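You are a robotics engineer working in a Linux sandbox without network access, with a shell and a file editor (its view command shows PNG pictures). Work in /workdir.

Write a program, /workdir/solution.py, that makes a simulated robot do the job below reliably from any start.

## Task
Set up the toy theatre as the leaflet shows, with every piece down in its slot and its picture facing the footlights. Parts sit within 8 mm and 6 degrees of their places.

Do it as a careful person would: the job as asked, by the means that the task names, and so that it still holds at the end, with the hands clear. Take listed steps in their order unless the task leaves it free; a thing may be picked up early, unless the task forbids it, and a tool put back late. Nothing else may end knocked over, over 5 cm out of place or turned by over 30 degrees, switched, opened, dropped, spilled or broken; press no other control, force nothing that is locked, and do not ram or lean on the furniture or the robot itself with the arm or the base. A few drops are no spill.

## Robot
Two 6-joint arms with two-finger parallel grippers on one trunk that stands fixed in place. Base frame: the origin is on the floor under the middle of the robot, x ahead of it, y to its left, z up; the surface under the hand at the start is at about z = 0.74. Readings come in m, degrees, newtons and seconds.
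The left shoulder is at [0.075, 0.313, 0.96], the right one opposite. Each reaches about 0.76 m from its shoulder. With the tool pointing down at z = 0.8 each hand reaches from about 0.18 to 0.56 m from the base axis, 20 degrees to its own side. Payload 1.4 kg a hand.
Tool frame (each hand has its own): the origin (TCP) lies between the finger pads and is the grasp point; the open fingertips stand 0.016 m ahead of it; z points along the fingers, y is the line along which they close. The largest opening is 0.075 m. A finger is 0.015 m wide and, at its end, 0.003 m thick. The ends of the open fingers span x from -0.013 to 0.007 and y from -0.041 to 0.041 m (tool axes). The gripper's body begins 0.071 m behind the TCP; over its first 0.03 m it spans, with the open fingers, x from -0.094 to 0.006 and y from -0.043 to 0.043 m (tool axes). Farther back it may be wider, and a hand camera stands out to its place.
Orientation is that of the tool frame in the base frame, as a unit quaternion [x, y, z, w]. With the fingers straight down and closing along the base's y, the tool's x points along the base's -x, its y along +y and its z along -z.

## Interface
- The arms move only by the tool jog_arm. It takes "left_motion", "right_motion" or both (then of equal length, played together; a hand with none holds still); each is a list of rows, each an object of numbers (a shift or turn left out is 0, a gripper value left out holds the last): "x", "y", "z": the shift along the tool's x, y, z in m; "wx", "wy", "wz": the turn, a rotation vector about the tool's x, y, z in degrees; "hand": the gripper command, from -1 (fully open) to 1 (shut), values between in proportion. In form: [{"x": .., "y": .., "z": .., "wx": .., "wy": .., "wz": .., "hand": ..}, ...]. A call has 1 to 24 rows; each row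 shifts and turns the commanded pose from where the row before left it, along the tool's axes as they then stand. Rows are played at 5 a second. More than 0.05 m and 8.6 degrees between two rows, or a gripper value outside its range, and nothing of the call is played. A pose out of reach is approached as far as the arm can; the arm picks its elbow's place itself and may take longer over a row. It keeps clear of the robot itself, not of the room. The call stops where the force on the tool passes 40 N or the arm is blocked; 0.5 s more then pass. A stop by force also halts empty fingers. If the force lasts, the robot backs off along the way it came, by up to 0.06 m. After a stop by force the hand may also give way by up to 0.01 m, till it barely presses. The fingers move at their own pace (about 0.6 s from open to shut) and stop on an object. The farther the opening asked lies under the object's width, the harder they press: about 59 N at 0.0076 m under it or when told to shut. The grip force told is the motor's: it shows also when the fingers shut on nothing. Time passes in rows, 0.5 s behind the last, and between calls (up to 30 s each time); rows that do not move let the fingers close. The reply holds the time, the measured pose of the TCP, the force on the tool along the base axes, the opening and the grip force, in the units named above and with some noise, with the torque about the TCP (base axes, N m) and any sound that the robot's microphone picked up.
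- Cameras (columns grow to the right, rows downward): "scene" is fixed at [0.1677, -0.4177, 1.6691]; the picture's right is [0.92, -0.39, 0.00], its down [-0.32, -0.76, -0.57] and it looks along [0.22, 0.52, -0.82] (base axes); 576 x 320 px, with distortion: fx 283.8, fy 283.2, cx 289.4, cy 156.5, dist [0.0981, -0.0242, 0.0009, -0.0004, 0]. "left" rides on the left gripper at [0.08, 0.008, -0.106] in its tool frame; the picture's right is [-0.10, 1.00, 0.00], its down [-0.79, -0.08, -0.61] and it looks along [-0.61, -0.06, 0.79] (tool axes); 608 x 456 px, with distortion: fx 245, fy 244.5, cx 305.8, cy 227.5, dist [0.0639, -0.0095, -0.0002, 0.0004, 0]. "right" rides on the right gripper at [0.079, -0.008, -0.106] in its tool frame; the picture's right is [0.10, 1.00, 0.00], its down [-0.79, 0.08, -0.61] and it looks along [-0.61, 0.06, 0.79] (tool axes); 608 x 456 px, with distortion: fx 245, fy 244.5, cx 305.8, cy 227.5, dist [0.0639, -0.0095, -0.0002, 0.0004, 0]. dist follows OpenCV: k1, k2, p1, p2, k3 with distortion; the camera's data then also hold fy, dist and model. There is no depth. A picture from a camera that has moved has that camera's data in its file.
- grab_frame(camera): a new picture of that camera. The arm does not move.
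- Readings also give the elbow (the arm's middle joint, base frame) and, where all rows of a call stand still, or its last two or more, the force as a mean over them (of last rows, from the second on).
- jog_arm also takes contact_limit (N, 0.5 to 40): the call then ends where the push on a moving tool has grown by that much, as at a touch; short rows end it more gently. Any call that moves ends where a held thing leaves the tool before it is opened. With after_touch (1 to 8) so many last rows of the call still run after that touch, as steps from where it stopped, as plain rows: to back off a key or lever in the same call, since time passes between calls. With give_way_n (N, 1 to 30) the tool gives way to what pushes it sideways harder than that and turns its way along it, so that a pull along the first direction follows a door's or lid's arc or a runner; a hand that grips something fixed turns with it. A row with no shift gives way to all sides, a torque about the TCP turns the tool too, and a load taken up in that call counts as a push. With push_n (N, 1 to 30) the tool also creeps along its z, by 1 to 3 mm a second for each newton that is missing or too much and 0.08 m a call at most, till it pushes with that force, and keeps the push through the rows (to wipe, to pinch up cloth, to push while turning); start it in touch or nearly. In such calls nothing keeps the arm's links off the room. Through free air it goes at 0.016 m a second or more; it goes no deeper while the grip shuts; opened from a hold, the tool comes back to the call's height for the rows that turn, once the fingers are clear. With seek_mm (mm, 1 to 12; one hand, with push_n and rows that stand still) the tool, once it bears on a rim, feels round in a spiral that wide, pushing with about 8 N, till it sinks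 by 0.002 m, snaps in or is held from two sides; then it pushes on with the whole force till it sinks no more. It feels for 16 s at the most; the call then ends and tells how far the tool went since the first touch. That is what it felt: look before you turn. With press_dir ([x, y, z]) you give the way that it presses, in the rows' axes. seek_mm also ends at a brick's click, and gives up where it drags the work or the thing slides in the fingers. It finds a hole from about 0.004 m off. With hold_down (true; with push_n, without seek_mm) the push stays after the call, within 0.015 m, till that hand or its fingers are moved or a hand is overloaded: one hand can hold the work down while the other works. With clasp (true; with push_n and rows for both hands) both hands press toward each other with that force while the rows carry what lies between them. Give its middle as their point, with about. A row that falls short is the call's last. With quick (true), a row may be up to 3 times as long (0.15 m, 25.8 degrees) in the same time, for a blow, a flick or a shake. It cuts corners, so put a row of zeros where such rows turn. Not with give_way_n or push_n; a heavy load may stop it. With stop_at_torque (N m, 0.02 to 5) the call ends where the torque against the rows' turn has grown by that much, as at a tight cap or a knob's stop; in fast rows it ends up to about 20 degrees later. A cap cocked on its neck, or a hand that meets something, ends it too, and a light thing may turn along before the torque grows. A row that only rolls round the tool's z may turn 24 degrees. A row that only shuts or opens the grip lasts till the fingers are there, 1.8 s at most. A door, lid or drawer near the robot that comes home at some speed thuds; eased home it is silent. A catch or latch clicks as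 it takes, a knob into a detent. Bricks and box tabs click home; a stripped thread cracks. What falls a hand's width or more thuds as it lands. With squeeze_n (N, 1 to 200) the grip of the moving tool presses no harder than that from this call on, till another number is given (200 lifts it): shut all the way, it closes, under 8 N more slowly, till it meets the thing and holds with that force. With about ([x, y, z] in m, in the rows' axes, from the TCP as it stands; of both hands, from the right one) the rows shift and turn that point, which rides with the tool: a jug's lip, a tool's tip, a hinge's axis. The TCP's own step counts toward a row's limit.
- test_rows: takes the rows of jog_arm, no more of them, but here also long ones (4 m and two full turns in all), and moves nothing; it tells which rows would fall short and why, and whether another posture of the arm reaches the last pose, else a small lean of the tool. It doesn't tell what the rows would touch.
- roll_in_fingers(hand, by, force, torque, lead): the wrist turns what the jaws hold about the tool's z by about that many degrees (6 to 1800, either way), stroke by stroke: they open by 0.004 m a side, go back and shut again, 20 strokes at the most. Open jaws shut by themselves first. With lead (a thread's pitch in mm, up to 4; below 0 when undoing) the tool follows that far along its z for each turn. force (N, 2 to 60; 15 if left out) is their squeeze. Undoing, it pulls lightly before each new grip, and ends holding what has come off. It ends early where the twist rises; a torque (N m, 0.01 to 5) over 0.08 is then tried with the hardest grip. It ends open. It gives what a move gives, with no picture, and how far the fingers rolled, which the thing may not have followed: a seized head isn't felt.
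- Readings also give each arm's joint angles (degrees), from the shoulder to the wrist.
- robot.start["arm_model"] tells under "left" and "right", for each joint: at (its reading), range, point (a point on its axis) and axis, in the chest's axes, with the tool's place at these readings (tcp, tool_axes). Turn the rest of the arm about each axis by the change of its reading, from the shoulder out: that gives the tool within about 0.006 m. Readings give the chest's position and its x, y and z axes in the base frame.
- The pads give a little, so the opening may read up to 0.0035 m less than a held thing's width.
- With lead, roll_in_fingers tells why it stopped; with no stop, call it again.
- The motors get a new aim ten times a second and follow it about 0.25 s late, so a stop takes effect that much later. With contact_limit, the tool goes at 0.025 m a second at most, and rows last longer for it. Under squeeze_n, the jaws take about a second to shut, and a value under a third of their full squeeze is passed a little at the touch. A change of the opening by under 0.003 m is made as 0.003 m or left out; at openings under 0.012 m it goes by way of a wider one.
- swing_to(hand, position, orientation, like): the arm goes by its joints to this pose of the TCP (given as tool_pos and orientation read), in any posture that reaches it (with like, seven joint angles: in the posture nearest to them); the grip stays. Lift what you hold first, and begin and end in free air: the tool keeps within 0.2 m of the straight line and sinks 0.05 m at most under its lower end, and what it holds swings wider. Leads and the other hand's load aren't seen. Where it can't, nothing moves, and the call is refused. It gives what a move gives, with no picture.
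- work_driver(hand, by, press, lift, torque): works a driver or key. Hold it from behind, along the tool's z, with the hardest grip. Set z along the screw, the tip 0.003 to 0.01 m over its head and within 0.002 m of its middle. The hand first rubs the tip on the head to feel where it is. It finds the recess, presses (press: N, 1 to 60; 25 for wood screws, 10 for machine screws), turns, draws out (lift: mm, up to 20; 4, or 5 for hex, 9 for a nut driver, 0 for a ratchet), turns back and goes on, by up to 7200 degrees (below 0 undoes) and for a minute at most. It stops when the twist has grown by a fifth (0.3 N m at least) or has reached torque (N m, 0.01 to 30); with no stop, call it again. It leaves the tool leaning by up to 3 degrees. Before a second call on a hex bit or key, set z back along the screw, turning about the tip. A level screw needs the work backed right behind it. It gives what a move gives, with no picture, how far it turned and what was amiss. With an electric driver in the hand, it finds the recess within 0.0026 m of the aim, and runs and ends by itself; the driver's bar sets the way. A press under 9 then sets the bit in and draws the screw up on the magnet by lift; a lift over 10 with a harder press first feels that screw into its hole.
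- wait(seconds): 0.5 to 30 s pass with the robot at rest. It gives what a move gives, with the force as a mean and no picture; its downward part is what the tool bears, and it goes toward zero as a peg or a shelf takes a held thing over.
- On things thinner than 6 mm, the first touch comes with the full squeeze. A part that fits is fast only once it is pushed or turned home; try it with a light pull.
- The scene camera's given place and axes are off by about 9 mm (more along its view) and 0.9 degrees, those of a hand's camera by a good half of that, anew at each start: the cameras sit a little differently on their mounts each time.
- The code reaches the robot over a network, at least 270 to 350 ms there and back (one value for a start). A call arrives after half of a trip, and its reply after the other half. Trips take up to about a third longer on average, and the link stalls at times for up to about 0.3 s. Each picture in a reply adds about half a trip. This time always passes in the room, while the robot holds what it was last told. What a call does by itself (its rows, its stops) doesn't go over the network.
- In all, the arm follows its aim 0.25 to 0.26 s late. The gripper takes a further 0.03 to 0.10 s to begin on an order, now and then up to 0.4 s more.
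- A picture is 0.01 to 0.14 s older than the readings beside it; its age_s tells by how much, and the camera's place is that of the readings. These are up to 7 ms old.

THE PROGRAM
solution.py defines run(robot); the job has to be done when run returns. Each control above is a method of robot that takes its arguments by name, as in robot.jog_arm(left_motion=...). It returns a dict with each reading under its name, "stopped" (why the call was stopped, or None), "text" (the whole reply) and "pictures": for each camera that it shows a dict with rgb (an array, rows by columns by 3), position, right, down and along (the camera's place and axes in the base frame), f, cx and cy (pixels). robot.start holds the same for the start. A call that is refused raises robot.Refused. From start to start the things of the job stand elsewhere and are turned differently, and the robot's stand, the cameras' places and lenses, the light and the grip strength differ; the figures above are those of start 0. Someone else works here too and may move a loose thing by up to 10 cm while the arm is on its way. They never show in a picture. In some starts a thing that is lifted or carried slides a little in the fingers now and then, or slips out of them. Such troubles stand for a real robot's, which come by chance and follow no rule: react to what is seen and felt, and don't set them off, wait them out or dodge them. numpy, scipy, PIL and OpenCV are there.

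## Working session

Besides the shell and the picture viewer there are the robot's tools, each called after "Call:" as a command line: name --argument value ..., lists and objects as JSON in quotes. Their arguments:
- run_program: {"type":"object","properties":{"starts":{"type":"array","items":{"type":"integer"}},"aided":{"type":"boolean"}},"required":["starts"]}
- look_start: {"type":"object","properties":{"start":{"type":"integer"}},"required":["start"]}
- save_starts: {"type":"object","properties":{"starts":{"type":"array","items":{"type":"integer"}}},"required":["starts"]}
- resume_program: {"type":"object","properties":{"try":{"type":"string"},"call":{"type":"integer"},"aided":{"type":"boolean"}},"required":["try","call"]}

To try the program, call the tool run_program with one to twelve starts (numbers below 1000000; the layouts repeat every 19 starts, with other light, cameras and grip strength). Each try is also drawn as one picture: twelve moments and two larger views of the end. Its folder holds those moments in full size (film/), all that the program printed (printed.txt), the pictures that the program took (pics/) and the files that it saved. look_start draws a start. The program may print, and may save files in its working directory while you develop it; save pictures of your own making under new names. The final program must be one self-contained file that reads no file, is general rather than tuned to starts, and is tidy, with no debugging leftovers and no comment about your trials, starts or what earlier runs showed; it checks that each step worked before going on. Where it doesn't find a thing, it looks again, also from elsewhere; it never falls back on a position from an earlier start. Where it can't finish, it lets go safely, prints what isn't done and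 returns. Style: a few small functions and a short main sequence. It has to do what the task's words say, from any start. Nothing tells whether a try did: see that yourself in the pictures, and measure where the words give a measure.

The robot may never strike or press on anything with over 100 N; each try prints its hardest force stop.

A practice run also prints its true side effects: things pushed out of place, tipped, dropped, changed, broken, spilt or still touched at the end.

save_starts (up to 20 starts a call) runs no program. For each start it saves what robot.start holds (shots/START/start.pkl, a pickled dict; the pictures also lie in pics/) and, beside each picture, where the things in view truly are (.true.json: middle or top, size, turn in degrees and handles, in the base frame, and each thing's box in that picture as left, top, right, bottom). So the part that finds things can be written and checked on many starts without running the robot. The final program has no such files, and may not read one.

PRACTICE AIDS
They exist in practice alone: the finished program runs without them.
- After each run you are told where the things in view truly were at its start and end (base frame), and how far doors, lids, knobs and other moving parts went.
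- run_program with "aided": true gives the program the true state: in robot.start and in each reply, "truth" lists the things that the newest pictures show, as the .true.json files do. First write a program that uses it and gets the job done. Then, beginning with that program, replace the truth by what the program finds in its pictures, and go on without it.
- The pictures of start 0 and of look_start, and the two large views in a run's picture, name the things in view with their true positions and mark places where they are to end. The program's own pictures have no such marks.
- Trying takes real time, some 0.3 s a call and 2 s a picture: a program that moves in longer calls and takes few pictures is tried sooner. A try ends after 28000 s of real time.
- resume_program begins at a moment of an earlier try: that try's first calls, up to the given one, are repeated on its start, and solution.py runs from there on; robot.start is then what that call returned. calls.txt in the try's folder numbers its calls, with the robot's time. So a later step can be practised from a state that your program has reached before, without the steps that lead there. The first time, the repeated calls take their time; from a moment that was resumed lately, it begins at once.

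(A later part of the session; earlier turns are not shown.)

```bash
cd /workdir && cat src/90_actions.py src/99_main.py; cat dev.py; cat sub.py build.py
```

```text
# ---------------------------------------------------------------- handling things

TAPS = np.array([(0, 0), (0, 0), (0, 1.5), (0, -1.5), (1.5, 0), (-1.5, 0), (0, 3), (0, -3)]) * MM
IN_HAND = spread([1.2, 0.2, 1.2], [0.3, 1.2, 0.3])


def near(shop, arm, tool):
    """Brings an arm to the open space that is nearest to a tool pose."""
    q = arm.reach(tool)
    if arm.room(q) < 0:
        raise Trouble(f'a place is beyond the {arm.side} arm')
    shop.go(arm, way_out(Space(arm, shop.other(arm) if shop.other(arm).load else None), q)[0][-1])


def grasp(shop, arm, part, index):
    """Shuts a hand on a part, and returns the grip as it came out."""
    thing = shop.things[part.name]
    grip = best_turn(arm, part, thing.pose(), part.grips[index])[1] @ part.grips[index]
    arm.set_gap(part.widths[index] + AJAR)
    near(shop, arm, thing.pose() @ grip @ BACK_OFF)
    view = shop.look(arm.side)
    if not shop.holding(thing):
        confirm(shop, view, thing)
    shop.go(arm, arm.reach(thing.pose() @ grip @ BACK_OFF))
    shop.look(arm.side)
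    arm.line(thing.pose() @ grip, 0.005)
    arm.set_gap(0)
    if abs(arm.gap + MM - part.widths[index]) > 2.2 * MM:
        arm.release()
        confirm(shop, shop.look(arm.side), thing)
        raise Trouble(f'the fingers missed the {part.name}')
    miss = twist_between(thing.pose() @ grip, arm.pose()) * [1, 0, 1, 0, 1, 0]
    return grip @ rigid(miss[:3], miss[3:])


def hold(arm, thing, grip):
    thing.put(arm.link, inverse(grip), spread(0, 2 * (thing.shape is LAMP)))
    thing.doubt(IN_HAND, arm.pose())
    arm.load = thing
    arm.servo.doubt(0.15 * DEG)


def take(shop, part):
    cost, arm, index = first_grip(shop, part)
    if np.isinf(cost):
        raise Trouble(f'the {part.name} cannot be reached')
    with part.trying(index):
        hold(arm, shop.things[part.name], grasp(shop, arm, part, index))
        arm.line(shifted(arm.pose(), UP * (part.depth + 0.008)), 0.004, free=False)


def hand_over(shop, giver, part, index):
    thing, taker = giver.load, shop.other(giver)
    with part.trying(index):
        shop.go(giver, meeting(giver, taker, part.grips[index]))
        confirm(shop, examine(shop, taker, part, thing.pose()), thing)
        hold(taker, thing, grasp(shop, taker, part, index))
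        giver.release()


def lay_down(shop, arm, part, pose):
    thing = arm.load
    pose = pose @ best_turn(arm, part, pose, inverse(thing.local))[1]
    near(shop, arm, shifted(pose @ inverse(thing.local), UP * 0.015))
    shop.look(arm.side)
    arm.line([shifted(pose @ inverse(thing.local), UP * z) for z in (0.015, MM)], 0.004)
    put_loose(shop.scene, part.name, pose).may_have_slid(3, 6)
    arm.release()


def raised(part, pose, place):
    """How far the highest of a part's feet is over the bottom of its slot."""
    return (carried(pose, part.feet) - carried(place, part.feet))[:, 2].max()


def insert(shop, arm, part, board, place):
    """Lowers a held part into a slot, lightly, while the other hand watches. Where it meets the rim, it is lifted and tried again."""
    def tool(height, aside=(0, 0)):
        return board.pose() @ rigid((*aside, height)) @ place @ turn @ inverse(thing.local)

    def left_to_go():
        return raised(part, thing.pose(), board.pose() @ place)

    thing, other, hover = arm.load, shop.other(arm), part.depth + 0.008
    turn = best_turn(arm, part, board.pose() @ place, inverse(thing.local))[1]
    near(shop, arm, tool(hover))
    confirm(shop, shop.look(arm.side), board)
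    confirm(shop, examine(shop, other, part, tool(part.depth) @ thing.local, arm.reach(tool(part.depth))), thing)
    if np.isinf(working_strain(arm, part, tool(0))):
        raise Trouble(f'the {part.name} has shifted in the fingers')
    shop.go(arm, arm.reach(tool(hover)))
    for aside in TAPS:
        shop.look(other.side)
        confirm(shop, shop.look(arm.side), board)
        arm.line([tool(part.depth + 0.004, aside), tool(part.depth - 0.01, aside)], 0.003, free=False)
        shop.look(other.side)
        if left_to_go() < part.depth - 0.0065:
            arm.line(tool(-MM), 0.003, free=False)
            if left_to_go() < 0.005:
                thing.put(board, place, IN_SLOT)
                arm.release()
                return check_slot(shop, part, board, place)
        arm.line(shifted(arm.pose(), UP * (hover - left_to_go())), 0.004, free=False)
    raise Trouble(f'the {part.name} does not go into its slot')


def check_slot(shop, part, board, place):
    """Measures whether a part has come to rest down in a slot."""
    thing = shop.things[part.name]
    arms = sorted(shop.arms.values(), key=lambda arm: -norm(arm.pose()[:3, 3] - thing.pose()[:3, 3]))
    for attempt, arm in enumerate(arms[:1] + arms[::-1]):
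        thing.put(board, place, spread([2, 4, 1], 1.5))
        view = examine(shop, arm, part, thing.pose()) if attempt else shop.look(arm.side)
        confirm(shop, view, board)
        if view.shares.get(thing, 0) > 0.65:
            if raised(part, thing.local, place) > 0.004 or norm(carried(thing.local, part.points) - carried(place, part.points)).max() > 0.008:
                raise Trouble(f'the {part.name} is not down in its slot')
            thing.put(board, shifted(place, [thing.local[0, 3] - place[0, 3], 0, 0]), IN_SLOT)
            return
    shop.lose(thing)
    raise Trouble(f'the {part.name} is not seen in its slot')


def carry_on(shop, arm, part):
    """Seats a held part, or else changes the grip in the cheapest way. Tells whether the part is seated."""
    stage, grip = shop.things['stage'], inverse(arm.load.local)
    direct = best_turn(arm, part, stage.pose() @ part.seat, grip)[0]
    options = [(direct, insert, (stage, part.seat))]
    if direct > REGRIP:
        seating = costs_at(shop, part, stage.pose() @ part.seat)
        options += [(best_turn(arm, part, board.pose() @ place, grip)[0] + rest, insert, (board, place))
                    for board, place, _, rest in by_rests(shop, part, seating)]
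        for handovers in (1, 2):
            if not part.is_lamp and min(option[0] for option in options) > seating.min() + handovers * HANDOVER + 2:
                onward = with_handover(part, seating) if handovers > 1 else seating
                costs = part.handover_costs(grip) + part.faults + onward[list(SIDES).index(shop.other(arm).side)]
                options.append((costs.min(), hand_over, (np.argmin(costs),)))
    cost, action, arguments = best = min(options, key=lambda option: option[0])
    if np.isinf(cost):
        raise Trouble(f'the {part.name} cannot be brought to its slot')
    action(shop, arm, part, *arguments)
    return best is options[0]


def put_aside(shop, arm, part):
    """Leaves a held part on a free spot of the table, as low down as the grip allows."""
    poses = random_poses((0.2, -0.55, 0), (0.55, 0.55, 0), 4000)
    poses[:, 2, 3] = TABLE_Z + (LAMP.RADIUS if part.is_lamp else 0.003) - (poses[:, 2, :3] @ part.points.T).min(1)
    heights = poses[:, 2, 3] + poses[:, 2, :3] @ part.points.mean(0)
    costs = strain(Space(arm), shifted(poses @ inverse(arm.load.local), UP * 0.006)[None]) + 100 * heights
    if np.isinf(costs.min()):
        raise Trouble(f'there is no room for the {part.name}')
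    lay_down(shop, arm, part, poses[np.argmin(costs)])


# ---------------------------------------------------------------- bringing a board within reach

SLIDE_LIMIT, TURN_LIMIT = 0.042, 22


def awkwardness(shop, board, parts, enough=np.inf):
    """How far it goes beyond an easy reach to take the remaining parts from a board, or to seat them on it, each in its turn."""
    before, stage, total = shop.scene.state(), shop.things['stage'], 0
    for part in parts:
        thing = shop.things[part.name]
        if board in (stage, thing.parent) and total < enough:
            costs = costs_at(shop, part, stage.pose() @ part.seat if board is stage else thing.pose()) + part.faults - part.faults.min()
            total += np.clip(costs.min() - 3.5, 0, 15)
        thing.parent, thing.local = stage, part.seat
    shop.scene.restore(before)
    return total


def slides_freely(shop, board, goal):
    moving, way = shop.scene.with_riders(board), twist_between(board.pose(), goal)
    points = np.vstack([board.shape.edges(None)[0][::5]] + [carried(thing.local, thing.shape.balls()[0]) for thing in moving[1:]])
    gaps = [gap_around(shop, carried(board.pose() @ rigid(way[:3] * t, way[3:] * t), points), moving) for t in np.linspace(0, 1, 4)]
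    return min(gaps) > min(gaps[0] - MM, 0.01)


def best_handle(shop, board, goal, parts):
    """The cost of sliding a board by a cutout that stands in it, with the arm, that part and the index of the grip.

    The pinch bears little torque, so the grip should lie on the line along which the table's friction acts.
    """
    start, way, options = board.pose(), twist_between(board.pose(), goal), [(np.inf,)]
    pull = np.r_[way[:2], 0.15 ** 2 * way[5]] / np.hypot(norm(way[:2]), 0.15 * way[5])
    for part, arm in product(parts, shop.arms.values()):
        thing = shop.things.get(part.name)
        if thing and thing.parent is board and not part.is_lamp:
            x, y, height = (thing.local @ part.grips)[:, :3, 3].T
            costs = part.faults / 3 + 60 * np.abs(pull[2] - x * pull[1] + y * pull[0]) + 40 * height
            for board.local in (goal, start):
                tools = thing.pose() @ part.grips
                costs += strain(Space(arm, None, 0.005 + AJAR, without=thing), np.array([tools, tools @ BACK_OFF]))
            options.append((costs.min(), arm, part, np.argmin(costs)))
    return min(options, key=lambda option: option[0])


def better_place(shop, board, parts, left):
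    """A place close to a board's own from which its parts are easier to reach, and the handle to slide it by; or None."""
    start, home, best = board.pose(), shop.homes[board.name], None
    least = awkwardness(shop, board, left)
    shifts = [np.zeros(3)] + [size * SLIDE_LIMIT * np.array([-np.cos(a), np.sin(a), 0]) for size in (0.5, 1) for a in np.arange(-2, 3) * 35 * DEG]
    for shift, turn in product(shifts if least > 2 else [], np.array([0, -0.5, 0.5, -1, 1]) * TURN_LIMIT * DEG):
        goal = shifted(home @ rigid(turn=(0, 0, turn)), shift)
        if norm(twist_between(start, goal) * [1, 1, 0, 0, 0, 0.15]) > 0.01 and slides_freely(shop, board, goal):
            board.local = goal
            cost = 1 + awkwardness(shop, board, left, least)
            board.local = start
            handle = best_handle(shop, board, goal, parts) if cost < least else (np.inf,)
            if cost + handle[0] / 4 < least:
                least, best = cost + handle[0] / 4, (goal, *handle[1:])
    return best


def slide(shop, board, goal, arm, part, index):
    """Slides a board over the table. The soft arm lags behind its aim, so the aim is carried on by what is still missing."""
    with part.trying(index):
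        grasp(shop, arm, part, index)
    held, lead = inverse(board.pose()) @ arm.pose(), np.eye(4)
    try:
        for _ in range(3):
            arm.line(goal @ lead @ held, 0.003, free=False)
            x, y, _, _, _, turn = twist_between(board.pose(), arm.pose() @ inverse(held))
            board.local = board.local @ rigid((x, y, 0), (0, 0, turn))
            board.may_have_slid(6, 3)
            confirm(shop, shop.look(arm.side), board)
            x, y, _, _, _, turn = twist_between(board.pose(), goal)
            if np.hypot(x, y) < 0.004 and abs(turn) < 2.5 * DEG:
                break
            lead = lead @ rigid(0.7 * np.clip([x, y, 0], -0.015, 0.015), (0, 0, 0.7 * np.clip(turn, -8 * DEG, 8 * DEG)))
    finally:
        arm.line(arm.pose(), free=False)
        arm.release()
        board.may_have_slid(2, 1)
    shop.look(arm.side)


def bring_within_reach(shop, parts, left):
    for name in ('stage', *HOLDERS):
        plan = better_place(shop, shop.things[name], parts, left)
        if plan:
            slide(shop, shop.things[name], *plan)


# ---------------------------------------------------------------- the job

def share_out_sockets(shop, lamps):
    """Gives each footlight the socket that makes the two easiest to seat."""
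    def effort(places):
        for lamp, place in zip(lamps, places):
            lamp.seat = standing(*place)
        return sum(min(first_grip(shop, lamp)[0], 100) for lamp in lamps)

    effort(min(permutations(LAMP_SEATS), key=effort))


def advance(shop, parts, left):
    """Takes the next step with the first of the parts that are left. Tells whether that part is now seated."""
    part = left[0]
    find_boards(shop)
    for name in LAMPS:
        if name not in shop.things:
            find_lamp(shop, name)
    arm = shop.holding(shop.things[part.name])
    if arm:
        return carry_on(shop, arm, part)
    if part is parts[0]:
        share_out_sockets(shop, parts[:2])
    if not part.is_lamp:
        bring_within_reach(shop, parts, left)
    take(shop, part)
    return False


def install(shop, parts, left):
    """Works on the first of the parts that are left until it is seated. Tells whether that came about."""
    for _ in range(16):
        try:
            if advance(shop, parts, left):
                return True
        except Trouble as trouble:
            print(f'{left[0].name}: {trouble}')
            shop.recover()
    return False


def finish(shop, left):
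    """Lays down what a hand still holds, and takes both hands away."""
    for arm in shop.arms.values():
        try:
            if arm.load:
                put_aside(shop, arm, left[0])
            shop.rest(arm)
        except Trouble as trouble:
            print(f'The {arm.side} hand could not be cleared: {trouble}')


def run(robot):
    shop = Workshop(robot)
    parts = [Part(name, place) for name, place in zip(LAMPS, LAMP_SEATS)] + [Part(name, piece.seat) for name, piece in CUTOUTS.items()]
    left = list(parts)
    for camera in ('scene', 'left', 'right'):
        shop.look(camera, robot.start['pictures'][camera])
    survey(shop)
    while left and install(shop, parts, left):
        left.pop(0)
    finish(shop, left)
    print('Not done: ' + ', '.join(part.name for part in left) if left else 'The theatre is set up.')
import pickle, time as _time, os, traceback, builtins
np.set_printoptions(linewidth=200, suppress=True, precision=2)
class Recorder:
    def __init__(self, robot):
        self.robot, self.start, self.Refused, self.log, self.t = robot, robot.start, robot.Refused, [('start', {}, self.strip(robot.start))], 0
    def strip(self, r):
        return dict(r, pictures={c: {k: v for k, v in p.items() if k != 'rgb'} for c, p in r.get('pictures', {}).items()})
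    def __getattr__(self, name):
        def call(**kw):
            try: r = getattr(self.robot, name)(**kw)
            except self.robot.Refused as e:
                self.log.append((name, kw, dict(refused=str(e)))); raise
            self.log.append((name, kw, self.strip(r))); self.t = r.get('time_s', self.t)
            if r.get('stopped') or 'heard' in r.get('text', '').lower() or 'sound' in r.get('text', '').lower(): say('!!', r.get('stopped'), '|', r['text'].split('time_s')[0][-300:].replace('\n', ' '))
            return r
        return call
    def save(self): pickle.dump(self.log, open('log.pkl', 'wb')); pickle.dump((_SNAPS, _MOVES), open('snaps.pkl', 'wb'))
def overlay(view, name):
    im = cv2.resize(np.uint8(np.clip(view.rgb * (0.7 + 0.3 * view.clear[..., None]), 0, 255)), None, fx=1.5, fy=1.5, interpolation=cv2.INTER_CUBIC)
    for f in view.__dict__.get('fits', []):
        for s, g in zip(view.project(f.edges.points()), f.good):
            cv2.circle(im, (int((s[0] + .5) * 24 - 8), int((s[1] + .5) * 24 - 8)), 10, (0, 255, 0) if g else (255, 0, 255), -1, cv2.LINE_AA, 4)
    cv2.imwrite(name, im[..., ::-1], [cv2.IMWRITE_JPEG_QUALITY, 85])
_accept = View.accept
def _logged_accept(self, fit):
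    self.__dict__.setdefault('fits', []).append(fit); _accept(self, fit)
View.accept = _logged_accept
_look = Workshop.look
class _Pickler(pickle.Pickler):
    def persistent_id(self, x):
        if isinstance(x, Recorder): return 'robot'
        if isinstance(x, (Shape, Lamp)): return next(n for n, s in SHAPES.items() if s is x)
        if isinstance(x, type) and x.__name__ in ('Workshop', 'Scene', 'Frame', 'Linkage', 'Arm', 'Servo'): return 'class ' + x.__name__
        if isinstance(x, dict) and x.get("pictures") and any("rgb" in p for p in x["pictures"].values()): return ('reading', Recorder.strip(None, x))
def snapshot(shop, name):
    import io, zlib
    f = io.BytesIO(); _Pickler(f).dump(shop); _SNAPS[name] = zlib.compress(f.getvalue(), 1)
_SNAPS = {}
def _logged_look(self, camera, *a, **k):
    snapshot(self, (len(self.robot.log) - (1 if a else 0), camera))
    view = _look(self, camera, *a, **k); n = len(self.robot.log) - 1
    loads = {a.load for a in self.arms.values()}
    say(f'look {camera}', ' '.join(f'{m.name[:7]}:{f:.2f}' for m, f in view.shares.items() if m.parent is None or m in loads or f < .65), 'LOST' * bool(self.lost), *self.lost,
        *[f'grip{mmdeg(twist_between(_GRIP[0], inverse(t.local)))}' for t in loads if t and _GRIP], *[f'seat{where(self)}' for t in loads if t and _PART])
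    if hasattr(view, 'rgb'): overlay(view, f'v{n:03d}_{camera}.jpg')
    return view
Workshop.look = _logged_look
_REC, _GRIP, _PART = [], [], []
def where(shop):
    part, board, place = _PART; return mmdeg(twist_between(board.pose() @ place, shop.things[part.name].pose()))
def say(*a):
    r = _REC[0]
    with open('dev.txt', 'a') as f: builtins.print(f'[{len(r.log) - 1} {r.t:.0f}s]', *a, file=f)
def print(*a):
    say('PRINT', *a); builtins.print(f'[{len(_REC[0].log) - 1}]', *a)
def mmdeg(t): return np.round(t / spread(1, 1), 1)
def _brief(x):
    if isinstance(x, Arm): return x.side
    if isinstance(x, (Part, Frame)): return x.name
    if isinstance(x, np.ndarray) and x.shape == (4, 4): return f'{np.round(x[:3, 3] * 1000)}'
    if isinstance(x, tuple): return '(' + ' '.join(map(_brief, x)) + ')'
    if isinstance(x, (float, np.floating)): return f'{x:.3g}'
    if isinstance(x, (str, int, np.integer, bool, np.bool_)): return str(x)
    return '-' if x is None else ''
def _trace(name, result=False):
    f = globals()[name]
    def g(*a, **k):
        if name == 'insert': _PART[:] = a[2:5]
        if name in ('take', 'hand_over', 'lay_down'): _PART[:] = []
        if name == 'hold': _GRIP[:] = [a[2]]
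        if name == 'grasp': G = a[2].grips[a[3]]; say('  grip', np.round(G[:3, 3] * 1000), 'z', G[:3, 2], 'y', G[:3, 1])
        if not result: say(name.upper(), *map(_brief, a))
        t = _time.process_time(); out = f(*a, **k)
        if name == 'grasp': say('  got', mmdeg(twist_between(G, out)), 'gap', a[1].gap)
        if result and (out is not None or name != 'better_place'): say(' ', name, *map(_brief, a), '->', _brief(out), f'cpu {_time.process_time() - t:.1f}')
        return out
    globals()[name] = g
for _n in ('take', 'hand_over', 'lay_down', 'insert', 'slide', 'find_lamp', 'finish', 'grasp', 'hold', 'check_slot'): _trace(_n)
for _n in ('first_grip', 'better_place', 'search_lamp', 'raised'): _trace(_n, True)
_line = Arm.line
def _logged_line(self, goals, *a, **k):
    _line(self, goals, *a, **k); e = np.reshape(goals, (-1, 4, 4))[-1]
    say('  line', self.side, 'miss', np.round((self.pose()[:3, 3] - e[:3, 3]) * 1000, 1), mmdeg(twist_between(e, self.pose()))[3:], 'F', self.reading.get(self.side + '_force'))
Arm.line = _logged_line
_follow, _MOVES = Arm.follow, []
def _logged_follow(self, postures, free=True, **k):
    m = dict(side=self.side, q0=self.q, aim0=self.aim, postures=np.array(postures), free=free, servo=self.servo.values.copy(), load=self.load and self.load.name)
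    _follow(self, postures, free, **k); _MOVES.append(dict(m, n=len(self.robot.log) - 1, q=self.q, aim=self.aim))
Arm.follow = _logged_follow
def recorded(body):
    def run(robot):
        rec = Recorder(robot); _REC[:] = [rec]; t = _time.time()
        try: body(rec)
        except Exception: say(traceback.format_exc()); builtins.print(traceback.format_exc()[-900:])
        rec.save(); builtins.print('calls', len(rec.log), 'robot', round(rec.t), 'real', round(_time.time() - t), 'cpu', round(_time.process_time()))
    return run
run = recorded(run)
def sub(f,a,b):
    import glob
    f=glob.glob(f'/workdir/src/{f}*')[0] if f[0].isdigit() else f
    s=open(f).read(); assert s.count(a)==1,(f,s.count(a),a[:60]); open(f,'w').write(s.replace(a,b))
import sys,glob
def source(upto='99'):
    return ''.join(open(f).read() for f in sorted(glob.glob('/workdir/src/*.py')) if f.split('/')[-1][:2]<=upto).rstrip('\n')+'\n'
if __name__=='__main__':
    s=source()
    open('/workdir/core.py','w').write(s)
    for extra in sys.argv[1:]: s+='\n\n'+open(extra).read()
    open('/workdir/solution.py','w').write(s)
    print(len(s.splitlines()),'lines')
```

```bash
cd /workdir && cat oracle.py truthlib.py; cat tmp/a7.py; sed -n 1,140p runs/012/dev.txt | cut -c1-190
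```

```text
"""Planning test: kinematic robot, true poses instead of pictures."""
import sys, os, shutil, pickle, json, build, numpy as np
from types import SimpleNamespace
class Refused(Exception): pass
def go(s):
    d=f'/workdir/tmp/or{s}'; shutil.rmtree(d,ignore_errors=True); os.makedirs(d); os.chdir(d)
    C={}; exec(compile(build.source(),'core.py','exec'),C); g=SimpleNamespace(**C)
    start=pickle.load(open(f'/workdir/shots/{s}/start.pkl','rb'))
    things={}
    for c in ('scene','left','right'):
        for x in json.load(open(f'/workdir/shots/{s}/pics/000_{c}.true.json'))['things']: things[x['name'],tuple(x['centre'])]=x
    shops=[]
    class Mock:
        def __init__(m):
            m.Refused=Refused; m.start=start; m.r=dict(start); m.t=0
            m.T={c:g.tool_pose(c,g.read_posture(c,start)) for c in g.SIDES}
        def jog_arm(m,**k):
            for c in m.T:
                for row in k.get(c+'_motion',[]):
                    v=lambda n:row.get(n,0); m.t+=.2
                    m.T[c]=m.T[c]@g.rigid((v('x'),v('y'),v('z')),np.radians([v('wx'),v('wy'),v('wz')]))
                    if 'hand' in row: m.r[c+'_finger_gap']=max(W[0]-.001,(1-row['hand'])*.0375)
                q=np.degrees(g.joint_angles(c,m.T[c])); sg=g.SIDES[c]
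                m.r[c+'_joint angles']=[-sg*q[0],q[1],0,q[2],q[3],90+sg*q[4],-sg*q[5]]; m.r[c+'_tool_pos']=m.T[c][:3,3]
            m.t+=1; m.r.update(time_s=m.t,pictures={},text='',stopped=None); return dict(m.r)
    W=[0]
    _grasp=C['grasp']
    def grasp(shop,arm,part,index): W[0]=part.widths[index]; return _grasp(shop,arm,part,index)
    C['grasp']=grasp
    g.Servo.lead=lambda self,ways:0*ways
    real_look=g.Workshop.look
    def look(shop,camera,picture=None):
        if picture is not None:
            real_look(shop,camera,picture)
            if camera=='right':
                L=[x for x in things.values() if 'foot' in x['name']]
                if len(L)<2: L.append(dict(centre=[.6,.3,.76]))
                for n,x in zip(g.LAMPS,L):
                    c=x['centre']
                    g.put_loose(shop.scene,n,g.rigid((c[0],c[1],g.TABLE_Z+g.LAMP.PEG),(np.pi/2,0,0)) if c[2]>.757 else g.rigid(c,(0,0,x['yaw']*g.DEG))@g.rigid((0,-.006,0)))
        v=SimpleNamespace(shares={t:1. for t in shop.things.values()})
        if camera!='scene' and picture is None:
            arm=shop.arms[camera]; eye=(arm.pose()@arm.camera.local)
        return v
    g.Workshop.look=look
    _vp=C['viewpoint']
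    def vp(*a):
        q,seen=_vp(*a); C['say'](f'  viewpoint {a[0].arm.side} worth {seen.mean():.2f} seen {(seen>0).mean():.2f}'); return q,seen
    C['viewpoint']=vp
    exec(compile(open('/workdir/dev.py').read(),'dev.py','exec'),C)
    import io,contextlib
    o=io.StringIO()
    with contextlib.redirect_stdout(o): C['run'](Mock())
    L=open('dev.txt').read().splitlines()
    ev=[' '.join(l.split()[2:]) for l in L if any(k in l for k in ('HAND_OVER','SLIDE','LAY_DOWN'))]
    ins=[' '.join(l.split()[3:]) for l in L if 'INSERT' in l]; ev+=['REST '+a for a,b in zip(ins,ins[1:]) if a.split()[1]==b.split()[1]]
    vw=[l.split()[-3] for l in L if 'viewpoint' in l]
    return f'== {s}: '+' | '.join(ev)+'\n   views '+' '.join(vw)+'\n   '+'\n   '.join(dict.fromkeys(o.getvalue().strip().splitlines()))[-900:]
if __name__=='__main__':
    from multiprocessing import Pool
    with Pool(2,maxtasksperchild=1) as P:
        for r in P.imap(go,list(map(int,sys.argv[1:])) or range(19)): print(r,flush=True)
"""A workshop filled from the truth of a saved start (planning tests)."""
import pickle, json, numpy as np
from types import SimpleNamespace
def things_of(s):
    T={}
    for c in ('scene','left','right'):
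        for x in json.load(open(f'/workdir/shots/{s}/pics/000_{c}.true.json'))['things']: T[x['name'],tuple(x['centre'])]=x
    return list(T.values())
def fill(g,shop,s,lamp_turn=0):
    T=things_of(s)
    for x in T:
        name={'theatre stage':'stage','scenery holder':'left holder' if x['centre'][1]>0 else 'right holder'}.get(x['name'])
        if name: shop.found(g.put_loose(shop.scene,name,g.board_pose(name,*x['centre'][:2],x['yaw']*g.DEG)))
    L=[x for x in T if 'foot' in x['name']]
    if len(L)<2: L.append(dict(centre=[.6,.3,.76]))
    for n,x in zip(g.LAMPS,L):
        c=x['centre']
        g.put_loose(shop.scene,n,g.rigid((c[0],c[1],g.TABLE_Z+g.LAMP.PEG),(np.pi/2,0,0)) if c[2]>.757 else g.rigid(c,(0,0,(x['yaw']+lamp_turn)*g.DEG))@g.rigid((0,-.006,0)))
def shop_for(g,s,**k):
    start=pickle.load(open(f'/workdir/shots/{s}/start.pkl','rb'))
    shop=g.Workshop(SimpleNamespace(start=start))
    for c in ('scene','left','right'): shop.look(c,start['pictures'][c])
    leaflet=shop.things['leaflet'].pose() if 'leaflet' in shop.things else None
    shop=g.Workshop(SimpleNamespace(start=start)); fill(g,shop,s,**k)
    if leaflet is not None: shop.found(g.put_loose(shop.scene,'leaflet',leaflet))
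    return shop
import sys; sys.path.insert(0,'/workdir')
import core as g, numpy as np, truthlib
np.set_printoptions(linewidth=200,suppress=True,precision=1)
for s in map(int,sys.argv[1:]):
  for lt in ((0,90,180,270) if s in (11,15) else (0,)):
    shop=truthlib.shop_for(g,s,lamp_turn=lt)
    for name in g.LAMPS[:1 if lt else 2]:
        out=[]
        for seat in g.LAMP_SEATS:
            part=g.Part(name,seat); c,arm,i=g.first_grip(shop,part); G=part.grips[i]
            out.append(f'{c:.1f} {arm.side} w{part.widths[i]*1000:.0f} s{np.degrees(np.arctan2(G[0,2],-G[1,2])):.0f}')
        tk=g.costs_at(shop,part,shop.things[name].pose()); ok=np.isfinite(tk.min(0))
        print(s,lt,name[:5],out,'take:',' '.join(f'{"B" if w<.016 else ""}{np.degrees(np.arctan2(G[0,2],-G[1,2])):.0f}({c:.0f})' for G,w,c in zip(part.grips[ok],part.widths[ok],tk.min(0)[ok]))[:130])sed: can't read runs/012/dev.txt: No such file or directory
```

```bash
cd /workdir && ls; ls runs runs/012* | head -50; cat runlib.py
```

```text
an10.py
an3.py
an4.py
an5.py
an6.py
an7.py
an8.py
an9.py
ba_stage.py
base.py
build.py
camlib.py
core.py
dev.py
dev_an.py
exp1.py
exp2.py
exp3.py
exphead.py
explore1.py
explore2.py
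explore3.py
fingers_fit.py
lg.py
m4.py
mock.py
mont.py
oracle.py
outl.py
pics
reach.py
replay.py
runlib.py
runs
shots
solution.py
src
start0
sub.py
summ.py
t_feas.py
t_fing.py
t_glob.py
t_leaf.py
t_vis1.py
tmp
truthlib.py
viz.py
runs:
002_start6
003_start9
004_start13
005_start13
006_start13
006_start32
007_start13
008_start13
009_start13
010_start13
011_start11
012_start0

runs/012_start0:
calls.txt
dev.txt
film
film.png
log.pkl
pics
printed.txt
snaps.pkl
solution.py
v000_left.jpg
v000_right.jpg
v000_scene.jpg
v002_left.jpg
v004_left.jpg
v006_left.jpg
v009_right.jpg
v011_right.jpg
v013_right.jpg
v015_right.jpg
v017_left.jpg
v019_right.jpg
v021_left.jpg
v022_left.jpg
v024_left.jpg
v025_left.jpg
v026_left.jpg
v028_right.jpg
v029_left.jpg
v031_right.jpg
v032_left.jpg
v033_left.jpg
v036_right.jpg
v038_left.jpg
v039_left.jpg
v040_left.jpg
"""Loads a run: logged replies with pictures, and snapshots of the workshop before each look."""
import os, pickle, glob, cv2, io, zlib
class Run:
    def __init__(s, path, snaps=None):
        s.path=os.path.abspath(path) if '/' in path else glob.glob(f'/workdir/runs/{path}*')[0]; s.L=pickle.load(open(s.path+'/log.pkl','rb'))
        files=sorted(glob.glob(s.path+'/pics/*.png'),key=lambda f:int(f.split('/')[-1].split('_')[0]))
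        s.files={(0,c):f'{s.path}/pics/000_{c}.png' for c in ('scene','left','right')}
        s.files.update(zip([(i,c) for i,x in enumerate(s.L) if i for c in x[2].get('pictures',{})],files[3:]))
        f=snaps or s.path+'/snaps.pkl'
        if os.path.exists(f): s.snaps,s.moves=pickle.load(open(f,'rb'))
    def reply(s,i):
        r=dict(s.L[i][2]); r['pictures']={c:dict(p,rgb=cv2.imread(s.files[i,c])[...,::-1].copy()) for c,p in r.get('pictures',{}).items()}; return r
    def shop(s,i,C,camera=None):
        """The workshop before look i, with the classes of namespace C; and camera, picture."""
        camera=camera or next(iter(s.L[i][2]['pictures']))
        class U(pickle.Unpickler):
            def persistent_load(u,p):
                if p=='robot': return None
                if isinstance(p,tuple): return p[1]
                return C[p[6:]] if p.startswith('class ') else C['SHAPES'][p]
        return U(io.BytesIO(zlib.decompress(s.snaps[i,camera]))).load(),camera,s.reply(i)['pictures'][camera]
```

```bash
cd /workdir && sed -n 1,150p runs/012_start0/dev.txt | cut -c1-170
```

```text
[0 0s] look scene right h:0.77 teal wa:0.54 leaflet:0.82 LOST stage left holder
[0 0s] look left leaflet:0.55 stage:0.96 left ho:0.94 
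[0 0s] look right right h:0.93 stage:0.81 
[2 14s] look left right h:0.93 left ho:0.85 castle:0.58 stage:0.93 leaflet:0.97 
[4 17s] look left  
[6 21s] look left left ho:0.95 right h:0.94 stage:0.98 leaflet:0.71 
[9 27s] look right right h:0.92 left ho:0.88 stage:0.97 leaflet:0.72 
[11 30s] look right right h:0.90 leaflet:0.96 
[13 35s] look right right h:0.93 stage:0.98 left ho:0.73 sky:0.63 leaflet:0.73 
[14 38s] FIND_LAMP  first footlight
[15 38s] look right right h:0.89 leaflet:1.00 
[17 44s] look left left ho:0.91 stage:0.64 leaflet:0.73 
[17 44s]   search_lamp  first footlight  -> True cpu 0.9
[17 44s] FIND_LAMP  second footlight
[19 50s] look right leaflet:0.83 
[21 53s] look left stage:0.96 left ho:0.98 leaflet:0.61 
[22 53s] look left stage:0.95 left ho:0.98 leaflet:0.61 
[24 60s] look left left ho:0.96 leaflet:0.68 
[25 60s] look left left ho:0.95 leaflet:0.68 
[26 60s] look left left ho:0.95 leaflet:0.69 
[28 65s] look right  
[29 65s] look left left ho:0.96 leaflet:0.73 
[31 70s] look right right h:0.92 
[32 70s] look left left ho:0.97 leaflet:0.66 
[33 70s] look left left ho:0.95 leaflet:0.70 
[36 81s] look right  
[38 85s] look left left ho:0.95 stage:0.91 first f:0.86 leaflet:0.48 
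[38 85s]   search_lamp  second footlight  -> False cpu 0.6
[38 85s]   search_lamp  second footlight  -> False cpu 0.7
[39 85s] look left left ho:0.95 stage:0.89 first f:0.89 leaflet:0.61 
[39 85s]   search_lamp  second footlight  -> False cpu 0.6
[39 85s]   search_lamp  second footlight  -> False cpu 0.7
[39 85s] PRINT first footlight: the second footlight was not found
[39 85s] FIND_LAMP  second footlight
[40 85s] look left left ho:0.94 stage:0.90 first f:0.93 leaflet:0.65 
[42 94s] look left left ho:0.91 stage:0.76 first f:0.97 leaflet:0.82 
[44 98s] look right right h:0.95 
[45 98s] look right right h:0.95 stage:0.80 leaflet:0.72 
[45 98s]   search_lamp  second footlight  -> True cpu 0.8
[45 98s]   first_grip  first footlight -> (3.94 left 12) cpu 0.2
[45 98s]   first_grip  second footlight -> (7.28 right 21) cpu 1.2
[45 98s]   first_grip  first footlight -> (3.75 left 12) cpu 0.2
[45 98s]   first_grip  second footlight -> (7.63 left 21) cpu 1.1
[45 98s]   first_grip  first footlight -> (3.94 left 12) cpu 0.2
[45 98s]   first_grip  second footlight -> (7.28 right 21) cpu 1.3
[45 98s] TAKE  first footlight
[45 98s]   first_grip  first footlight -> (3.94 left 12) cpu 0.2
[45 98s]   grip [ 0. 20.  0.] z [ 0. -1.  0.] y [0. 0. 1.]
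[45 98s] GRASP  left first footlight 12
[49 114s] look left stage:0.97 left ho:0.99 first f:0.80 leaflet:0.81 
[51 116s] look left stage:0.93 left ho:0.99 first f:0.82 leaflet:0.79 
[52 119s]   line left miss [ 1.6 -1.3  2.6] [-0.2 -0.3 -0.1] F [-6.0, -0.1, 1.7]
[53 120s]   got [ -0.2   1.3  -1.2  -0.2  -0.3 -80. ] gap 0.0164
[53 120s] HOLD left first footlight [-0. 21.  1.]
[54 122s]   line left miss [ 0.9 -0.8 -0.7] [-0.2  0.   0. ] F [-0.3, -0.2, -2.0]
[54 122s] INSERT  left first footlight stage [ -60. -100.    0.]
[57 132s] look left stage:0.76 left ho:0.87 leaflet:0.65 first f:0.44  grip[-0. -0.  0. -0. -0.  0.] seat[-2.3 41.2 -0.4 -0.2 20.2 -0.8]
[60 143s] look right stage:0.94  grip[-0. -0.  0. -0. -0.  0.] seat[-2.3 41.2 -0.4 -0.2 20.2 -0.8]
[62 145s] look right stage:0.94 left ho:0.88 first f:0.63  grip[ 0.3 -0.  -1.8 -0.1 -7.3  0. ] seat[ 0.6 21.1 -1.7  7.3 19.8 -0. ]
[63 145s] look left stage:0.83 leaflet:0.68 first f:0.46  grip[ 0.4 -0.   0.6 -0.1 -6.9  0. ] seat[ 1.4 22.2 -3.8  7.  19.6  0.2]
[64 150s]   line left miss [ 1.5 -0.9  9.8] [ 0.4  0.2 -0.3] F [3.9, 0.3, 6.7]
[65 150s] look right left ho:0.87 stage:1.00  grip[ 0.4 -0.   0.5 -0.1 -6.9  0. ] seat[-1.8 13.7 -0.7  0.2 20.2 -0.4]
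[65 150s]   raised first footlight [509. 217. 802.] [508. 218. 788.] -> 0.0137 cpu 0.0
[65 150s]   raised first footlight [509. 217. 802.] [508. 218. 788.] -> 0.0137 cpu 0.0
[66 152s]   line left miss [ 2.6 -0.3 -1.9] [0.3 0.2 0.1] F [-0.1, 0.4, -1.4]
[67 152s] look right stage:0.92 left ho:0.89 first f:0.77  grip[ 0.5 -0.1  0.1 -0.2 -7.6 -0. ] seat[-4.2 19.5 -1.3  1.  20.1 -0.8]
[68 152s] look left stage:0.85 left ho:0.98 leaflet:0.95 first f:0.46  grip[-0.5 -0.1  0.3 -0.2 -7.7 -0. ] seat[-4.5 19.2 -1.5  1.  20.3 -0.6]
[69 156s]   line left miss [ 2.1 -1.7  8.8] [0.4 0.4 0.2] F [1.0, 0.3, 4.5]
[70 156s] look right stage:0.93 left ho:0.90  grip[-0.5 -0.1  0.2 -0.2 -7.7 -0. ] seat[-2.4 12.7 -1.6  0.4 19.8 -0.4]
[70 156s]   raised first footlight [510. 216. 801.] [508. 218. 788.] -> 0.0127 cpu 0.0
[70 156s]   raised first footlight [510. 216. 801.] [508. 218. 788.] -> 0.0127 cpu 0.0
[71 158s]   line left miss [ 4.  -0.5 -0.4] [ 0.3  0.1 -0. ] F [0.0, 0.2, -2.7]
[72 158s] look right stage:0.94  grip[-0.5 -0.1  0.2 -0.2 -7.8 -0. ] seat[-6.5 21.6 -1.7  0.5 19.8 -0.7]
[73 158s] look left stage:0.84 left ho:1.00 leaflet:0.41 first f:0.44  grip[-0.5 -0.1  0.2 -0.2 -7.8 -0. ] seat[-6.7 21.6 -2.3  0.6 19.8 -0.7]
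[74 162s]   line left miss [ 1.8 -1.4  8.8] [ 0.3  0.2 -0.1] F [1.6, 0.9, 5.9]
[75 162s] look right left ho:0.89 stage:1.00  grip[-0.5 -0.1  0.2 -0.2 -7.8 -0. ] seat[-2.  12.8 -2.7  0.2 20.1 -0.3]
[75 162s]   raised first footlight [509. 215. 801.] [508. 218. 788.] -> 0.0128 cpu 0.0
[75 162s]   raised first footlight [509. 215. 801.] [508. 218. 788.] -> 0.0128 cpu 0.0
[76 164s]   line left miss [ 3.5 -0.6 -0.7] [ 0.1  0.1 -0.1] F [-0.9, 0.8, -2.8]
[77 164s] look right stage:0.94  grip[-0.5 -0.1  0.2 -0.2 -7.8 -0. ] seat[-5.6 21.3 -3.   0.4 20.1 -0.5]
[78 164s] look left stage:0.86 left ho:1.00 leaflet:0.52 first f:0.58  grip[-0.5 -0.1  0.2 -0.2 -7.8 -0. ] seat[-5.6 21.  -3.2  0.4 20.2 -0.5]
[79 169s]   line left miss [ 2.1 -0.   8.9] [0.5 0.1 0.2] F [-1.1, -0.2, 5.7]
[80 169s] look right stage:0.91 left ho:0.87  grip[-0.5 -0.1  0.2 -0.2 -7.8 -0. ] seat[-2.3 12.9  1.7  0.1 19.7 -0.5]
[80 169s]   raised first footlight [510. 220. 801.] [508. 218. 788.] -> 0.0129 cpu 0.0
[80 169s]   raised first footlight [510. 220. 801.] [508. 218. 788.] -> 0.0129 cpu 0.0
[81 171s]   line left miss [ 3.5 -1.3  0. ] [ 0.4  0.2 -0. ] F [0.0, -1.2, -0.6]
[82 171s] look right stage:0.94  grip[-0.5 -0.1  0.2 -0.2 -7.8 -0. ] seat[-6.1 22.   0.8  0.3 19.7 -0.9]
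[83 171s] look left stage:0.85 left ho:0.98 leaflet:0.36 first f:0.44  grip[-0.5 -0.1  0.2 -0.2 -7.8 -0. ] seat[-6.3 21.8 -1.4  0.4 19.4 -0.8]
[84 175s]   line left miss [-0.2  0.1  8.6] [ 0.1 -0.1 -0.2] F [-1.3, -0.1, 4.7]
[85 175s] look right stage:0.90 left ho:0.88  grip[-0.5 -0.1  0.2 -0.2 -7.8 -0. ] seat[ 1.7 12.7  0.1 -0.1 20.1 -0.1]
[85 175s]   raised first footlight [506. 218. 801.] [508. 218. 788.] -> 0.0127 cpu 0.0
[85 175s]   raised first footlight [506. 218. 801.] [508. 218. 788.] -> 0.0127 cpu 0.0
[86 177s]   line left miss [ 3.6 -0.7 -1.8] [0.3 0.1 0.1] F [-0.1, -0.2, -2.1]
[87 177s] look right stage:0.93 first f:0.91  grip[-0.5 -0.1  0.2 -0.2 -7.7 -0. ] seat[-2.1 20.2 -0.2 -0.1 20.  -0.4]
[88 177s] look left stage:0.84 left ho:1.00 leaflet:0.97 first f:0.46  grip[-0.8 -0.1  0.4 -0.2 -7.8 -0. ] seat[-2.3 20.2 -0.9  0.1 20.1 -0.3]
[89 181s]   line left miss [0.7 0.1 9. ] [0.1 0.1 0.2] F [0.3, -0.1, 6.0]
[90 181s] look right stage:0.91 left ho:0.90  grip[-0.7 -0.1  0.3 -0.2 -7.8 -0. ] seat[-2.2 13.   0.2  0.1 19.8 -0. ]
[90 181s]   raised first footlight [510. 218. 801.] [508. 218. 788.] -> 0.013 cpu 0.0
[90 181s]   raised first footlight [510. 218. 801.] [508. 218. 788.] -> 0.013 cpu 0.0
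[91 183s]   line left miss [ 3.3 -0.5 -1. ] [0.3 0.1 0.1] F [-0.6, -0.4, -2.0]
[92 183s] look right stage:0.94  grip[-0.7 -0.1  0.3 -0.2 -7.8 -0. ] seat[-5.7 21.   0.   0.2 19.7 -0.3]
[93 183s] look left stage:0.85 left ho:0.98 leaflet:0.95 first f:0.42  grip[-0.7 -0.1  0.3 -0.2 -7.8 -0. ] seat[-5.8 20.8 -1.4  0.3 19.6 -0.3]
[94 187s]   line left miss [0.7 0.7 8.4] [ 0.1 -0.1  0.1] F [1.6, -0.8, 5.6]
[95 187s] look right stage:0.97 left ho:0.88  grip[-0.7 -0.1  0.3 -0.2 -7.8 -0. ] seat[-0.6 12.4 -2.2 -0.1 19.9 -0. ]
[95 187s]   raised first footlight [508. 216. 800.] [508. 218. 788.] -> 0.0124 cpu 0.0
[95 187s]   raised first footlight [508. 216. 800.] [508. 218. 788.] -> 0.0124 cpu 0.0
[96 189s]   line left miss [4.7 0.2 0.8] [ 0.2  0.1 -0.1] F [-1.4, -0.5, -2.5]
[97 189s] look right stage:0.92  grip[-0.7 -0.1  0.3 -0.2 -7.8 -0. ] seat[-5.4 22.8 -1.6 -0.  20.  -0.3]
[98 189s] look left stage:0.98 left ho:0.98 leaflet:0.91 first f:0.45  grip[-0.7 -0.1  0.3 -0.2 -7.8 -0. ] seat[-5.6 22.5 -1.5  0.1 20.2 -0.3]
[99 193s]   line left miss [ 1.5 -0.2  8.3] [0.5 0.2 0.5] F [1.7, -0.1, 5.4]
[100 193s] look right stage:0.89 left ho:0.88  grip[-0.7 -0.1  0.3 -0.2 -7.8 -0. ] seat[-1.7 12.3  2.9  0.2 19.4 -0.4]
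[100 193s]   raised first footlight [510. 221. 800.] [508. 218. 788.] -> 0.0123 cpu 0.0
[100 193s]   raised first footlight [510. 221. 800.] [508. 218. 788.] -> 0.0123 cpu 0.0
[101 196s]   line left miss [ 2.6 -1.  -1.4] [0.2 0.1 0.2] F [1.4, 0.2, -2.8]
[101 196s] PRINT first footlight: the first footlight does not go into its slot
[102 196s] INSERT  left first footlight stage [ -60. -100.    0.]
[106 213s] look left stage:0.98 second :0.85 left ho:1.00 leaflet:0.88 first f:0.74  grip[-0.3 -0.2  0.8 -0.4 -8.5 -0. ] seat[-19.2  43.7  -0.2  -2.7 -90.4  -2.6]
[107 213s] look right right h:0.89 leaflet:0.97  grip[-0.3 -0.2  0.8 -0.4 -8.5 -0. ] seat[-19.2  43.7  -0.2  -2.6 -90.4  -2.6]
[109 217s] look right right h:0.88 leaflet:0.95  grip[-0.3 -0.2  0.8 -0.4 -8.5 -0. ] seat[  5.9  18.3   1.3   0.5 -90.    0.6]
[110 217s] look left   grip[-0.3 -0.2  0.8 -0.4 -8.5 -0. ] seat[  5.9  18.5   0.8   0.6 -90.    0.6]
[111 217s] look scene right h:0.75 teal wa:0.25 ship:0.60 stage:0.72 left ho:0.49 leaflet:0.78  grip[-0.3 -0.2  0.8 -0.4 -8.5 -0. ] seat[  5.9  18.5   0.8   0.6 -90.    0
[112 221s]   line left miss [-0.2  0.4 10. ] [-0.1  0.3 -0. ] F [3.7, -1.0, 6.8]
[113 221s] look right right h:0.88 leaflet:0.97  grip[-0.3 -0.2  0.8 -0.4 -8.5 -0. ] seat[  0.4  14.    0.4   0.1 -90.    0.4]
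[113 221s]   raised first footlight [507. 219. 802.] [507. 218. 788.] -> 0.014 cpu 0.0
[113 221s]   raised first footlight [507. 219. 802.] [507. 218. 788.] -> 0.014 cpu 0.0
[114 223s]   line left miss [0.5 0.5 0.1] [0.1 0.4 0.1] F [-6.1, 0.9, -1.8]
[115 223s] look right right h:0.88 leaflet:0.95  grip[-0.3 -0.2  0.8 -0.4 -8.5 -0. ] seat[  0.1  22.1   1.    0.4 -90.1   0.7]
[116 223s] look left   grip[-0.3 -0.2  0.8 -0.4 -8.5 -0. ] seat[ -0.6  22.9  -0.1   0.4 -90.1   0.6]
[117 223s] look scene right h:0.74 teal wa:0.20 stage:0.75 left ho:0.53 leaflet:0.83  grip[-0.3 -0.2  0.8 -0.4 -8.5 -0. ] seat[ -0.6  22.9  -0.1   0.4 -90.1   0.6]
[118 228s]   line left miss [-1.1  1.2  9.8] [ 0.1  0.5 -0.1] F [2.6, -1.2, 5.6]
[119 228s] look right right h:0.88 leaflet:0.99  grip[-0.3 -0.2  0.8 -0.4 -8.5 -0. ] seat[  1.4  13.9   1.1   0.4 -89.9   0.4]
[119 228s]   raised first footlight [506. 219. 802.] [507. 218. 788.] -> 0.0139 cpu 0.0
[119 228s]   raised first footlight [506. 219. 802.] [507. 218. 788.] -> 0.0139 cpu 0.0
[120 230s]   line left miss [ 0.4  0.  -1.1] [-0.1  0.2  0.1] F [2.9, -0.7, -1.8]
[121 230s] look right right h:0.88 leaflet:0.95  grip[-0.3 -0.2  0.8 -0.4 -8.5 -0. ] seat[  1.1  20.9   1.2   0.5 -90.    0.6]
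[122 230s] look left   grip[-0.3 -0.2  0.8 -0.4 -8.5 -0. ] seat[  0.6  20.7   0.5   0.5 -90.    0.5]
[123 230s] look scene right h:0.73 teal wa:0.10 stage:0.70 left ho:0.52 leaflet:0.80  grip[-0.3 -0.2  0.8 -0.4 -8.5 -0. ] seat[  0.6  20.7   0.5   0.5 -90.    0.5]
[124 234s]   line left miss [-1.7  1.1  9.8] [-0.   0.5 -0.1] F [3.8, -0.4, 6.5]
[125 234s] look right right h:0.89 leaflet:0.96  grip[-0.3 -0.2  0.8 -0.4 -8.5 -0. ] seat[  2.   13.8  -0.5   0.3 -89.9   0.5]
[125 234s]   raised first footlight [505. 218. 802.] [507. 218. 788.] -> 0.0138 cpu 0.0
[125 234s]   raised first footlight [505. 218. 802.] [507. 218. 788.] -> 0.0138 cpu 0.0
[126 236s]   line left miss [ 1.3  1.8 -0.2] [-0.1  0.2 -0.1] F [9.8, -2.9, -0.6]
[127 236s] look right right h:0.88 leaflet:0.95  grip[-0.3 -0.2  0.8 -0.4 -8.5 -0. ] seat[  1.   21.8   1.4   0.3 -89.8   0.7]
[128 236s] look left   grip[-0.3 -0.2  0.8 -0.4 -8.5 -0. ] seat[  1.   21.9  -0.5   0.4 -89.9   0.6]
[129 236s] look scene right h:0.74 teal wa:0.10 stage:0.70 left ho:0.52 leaflet:0.81  grip[-0.3 -0.2  0.8 -0.4 -8.5 -0. ] seat[  1.   21.9  -0.5   0.4 -89.9   0.6]
[130 241s]   line left miss [-1.2  0.2 10. ] [0.1 0.3 0.1] F [2.8, -2.3, 5.9]
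[131 241s] look right right h:0.89 leaflet:0.93  grip[-0.3 -0.2  0.8 -0.4 -8.5 -0. ] seat[  1.4  14.    1.5   0.3 -90.2   0.2]
[131 241s]   raised first footlight [506. 220. 802.] [507. 218. 788.] -> 0.014 cpu 0.0
[131 241s]   raised first footlight [506. 220. 802.] [507. 218. 788.] -> 0.014 cpu 0.0
[132 243s]   line left miss [ 0.  -0.5 -3.7] [0.  0.2 0.1] F [5.4, -0.8, -1.9]
```

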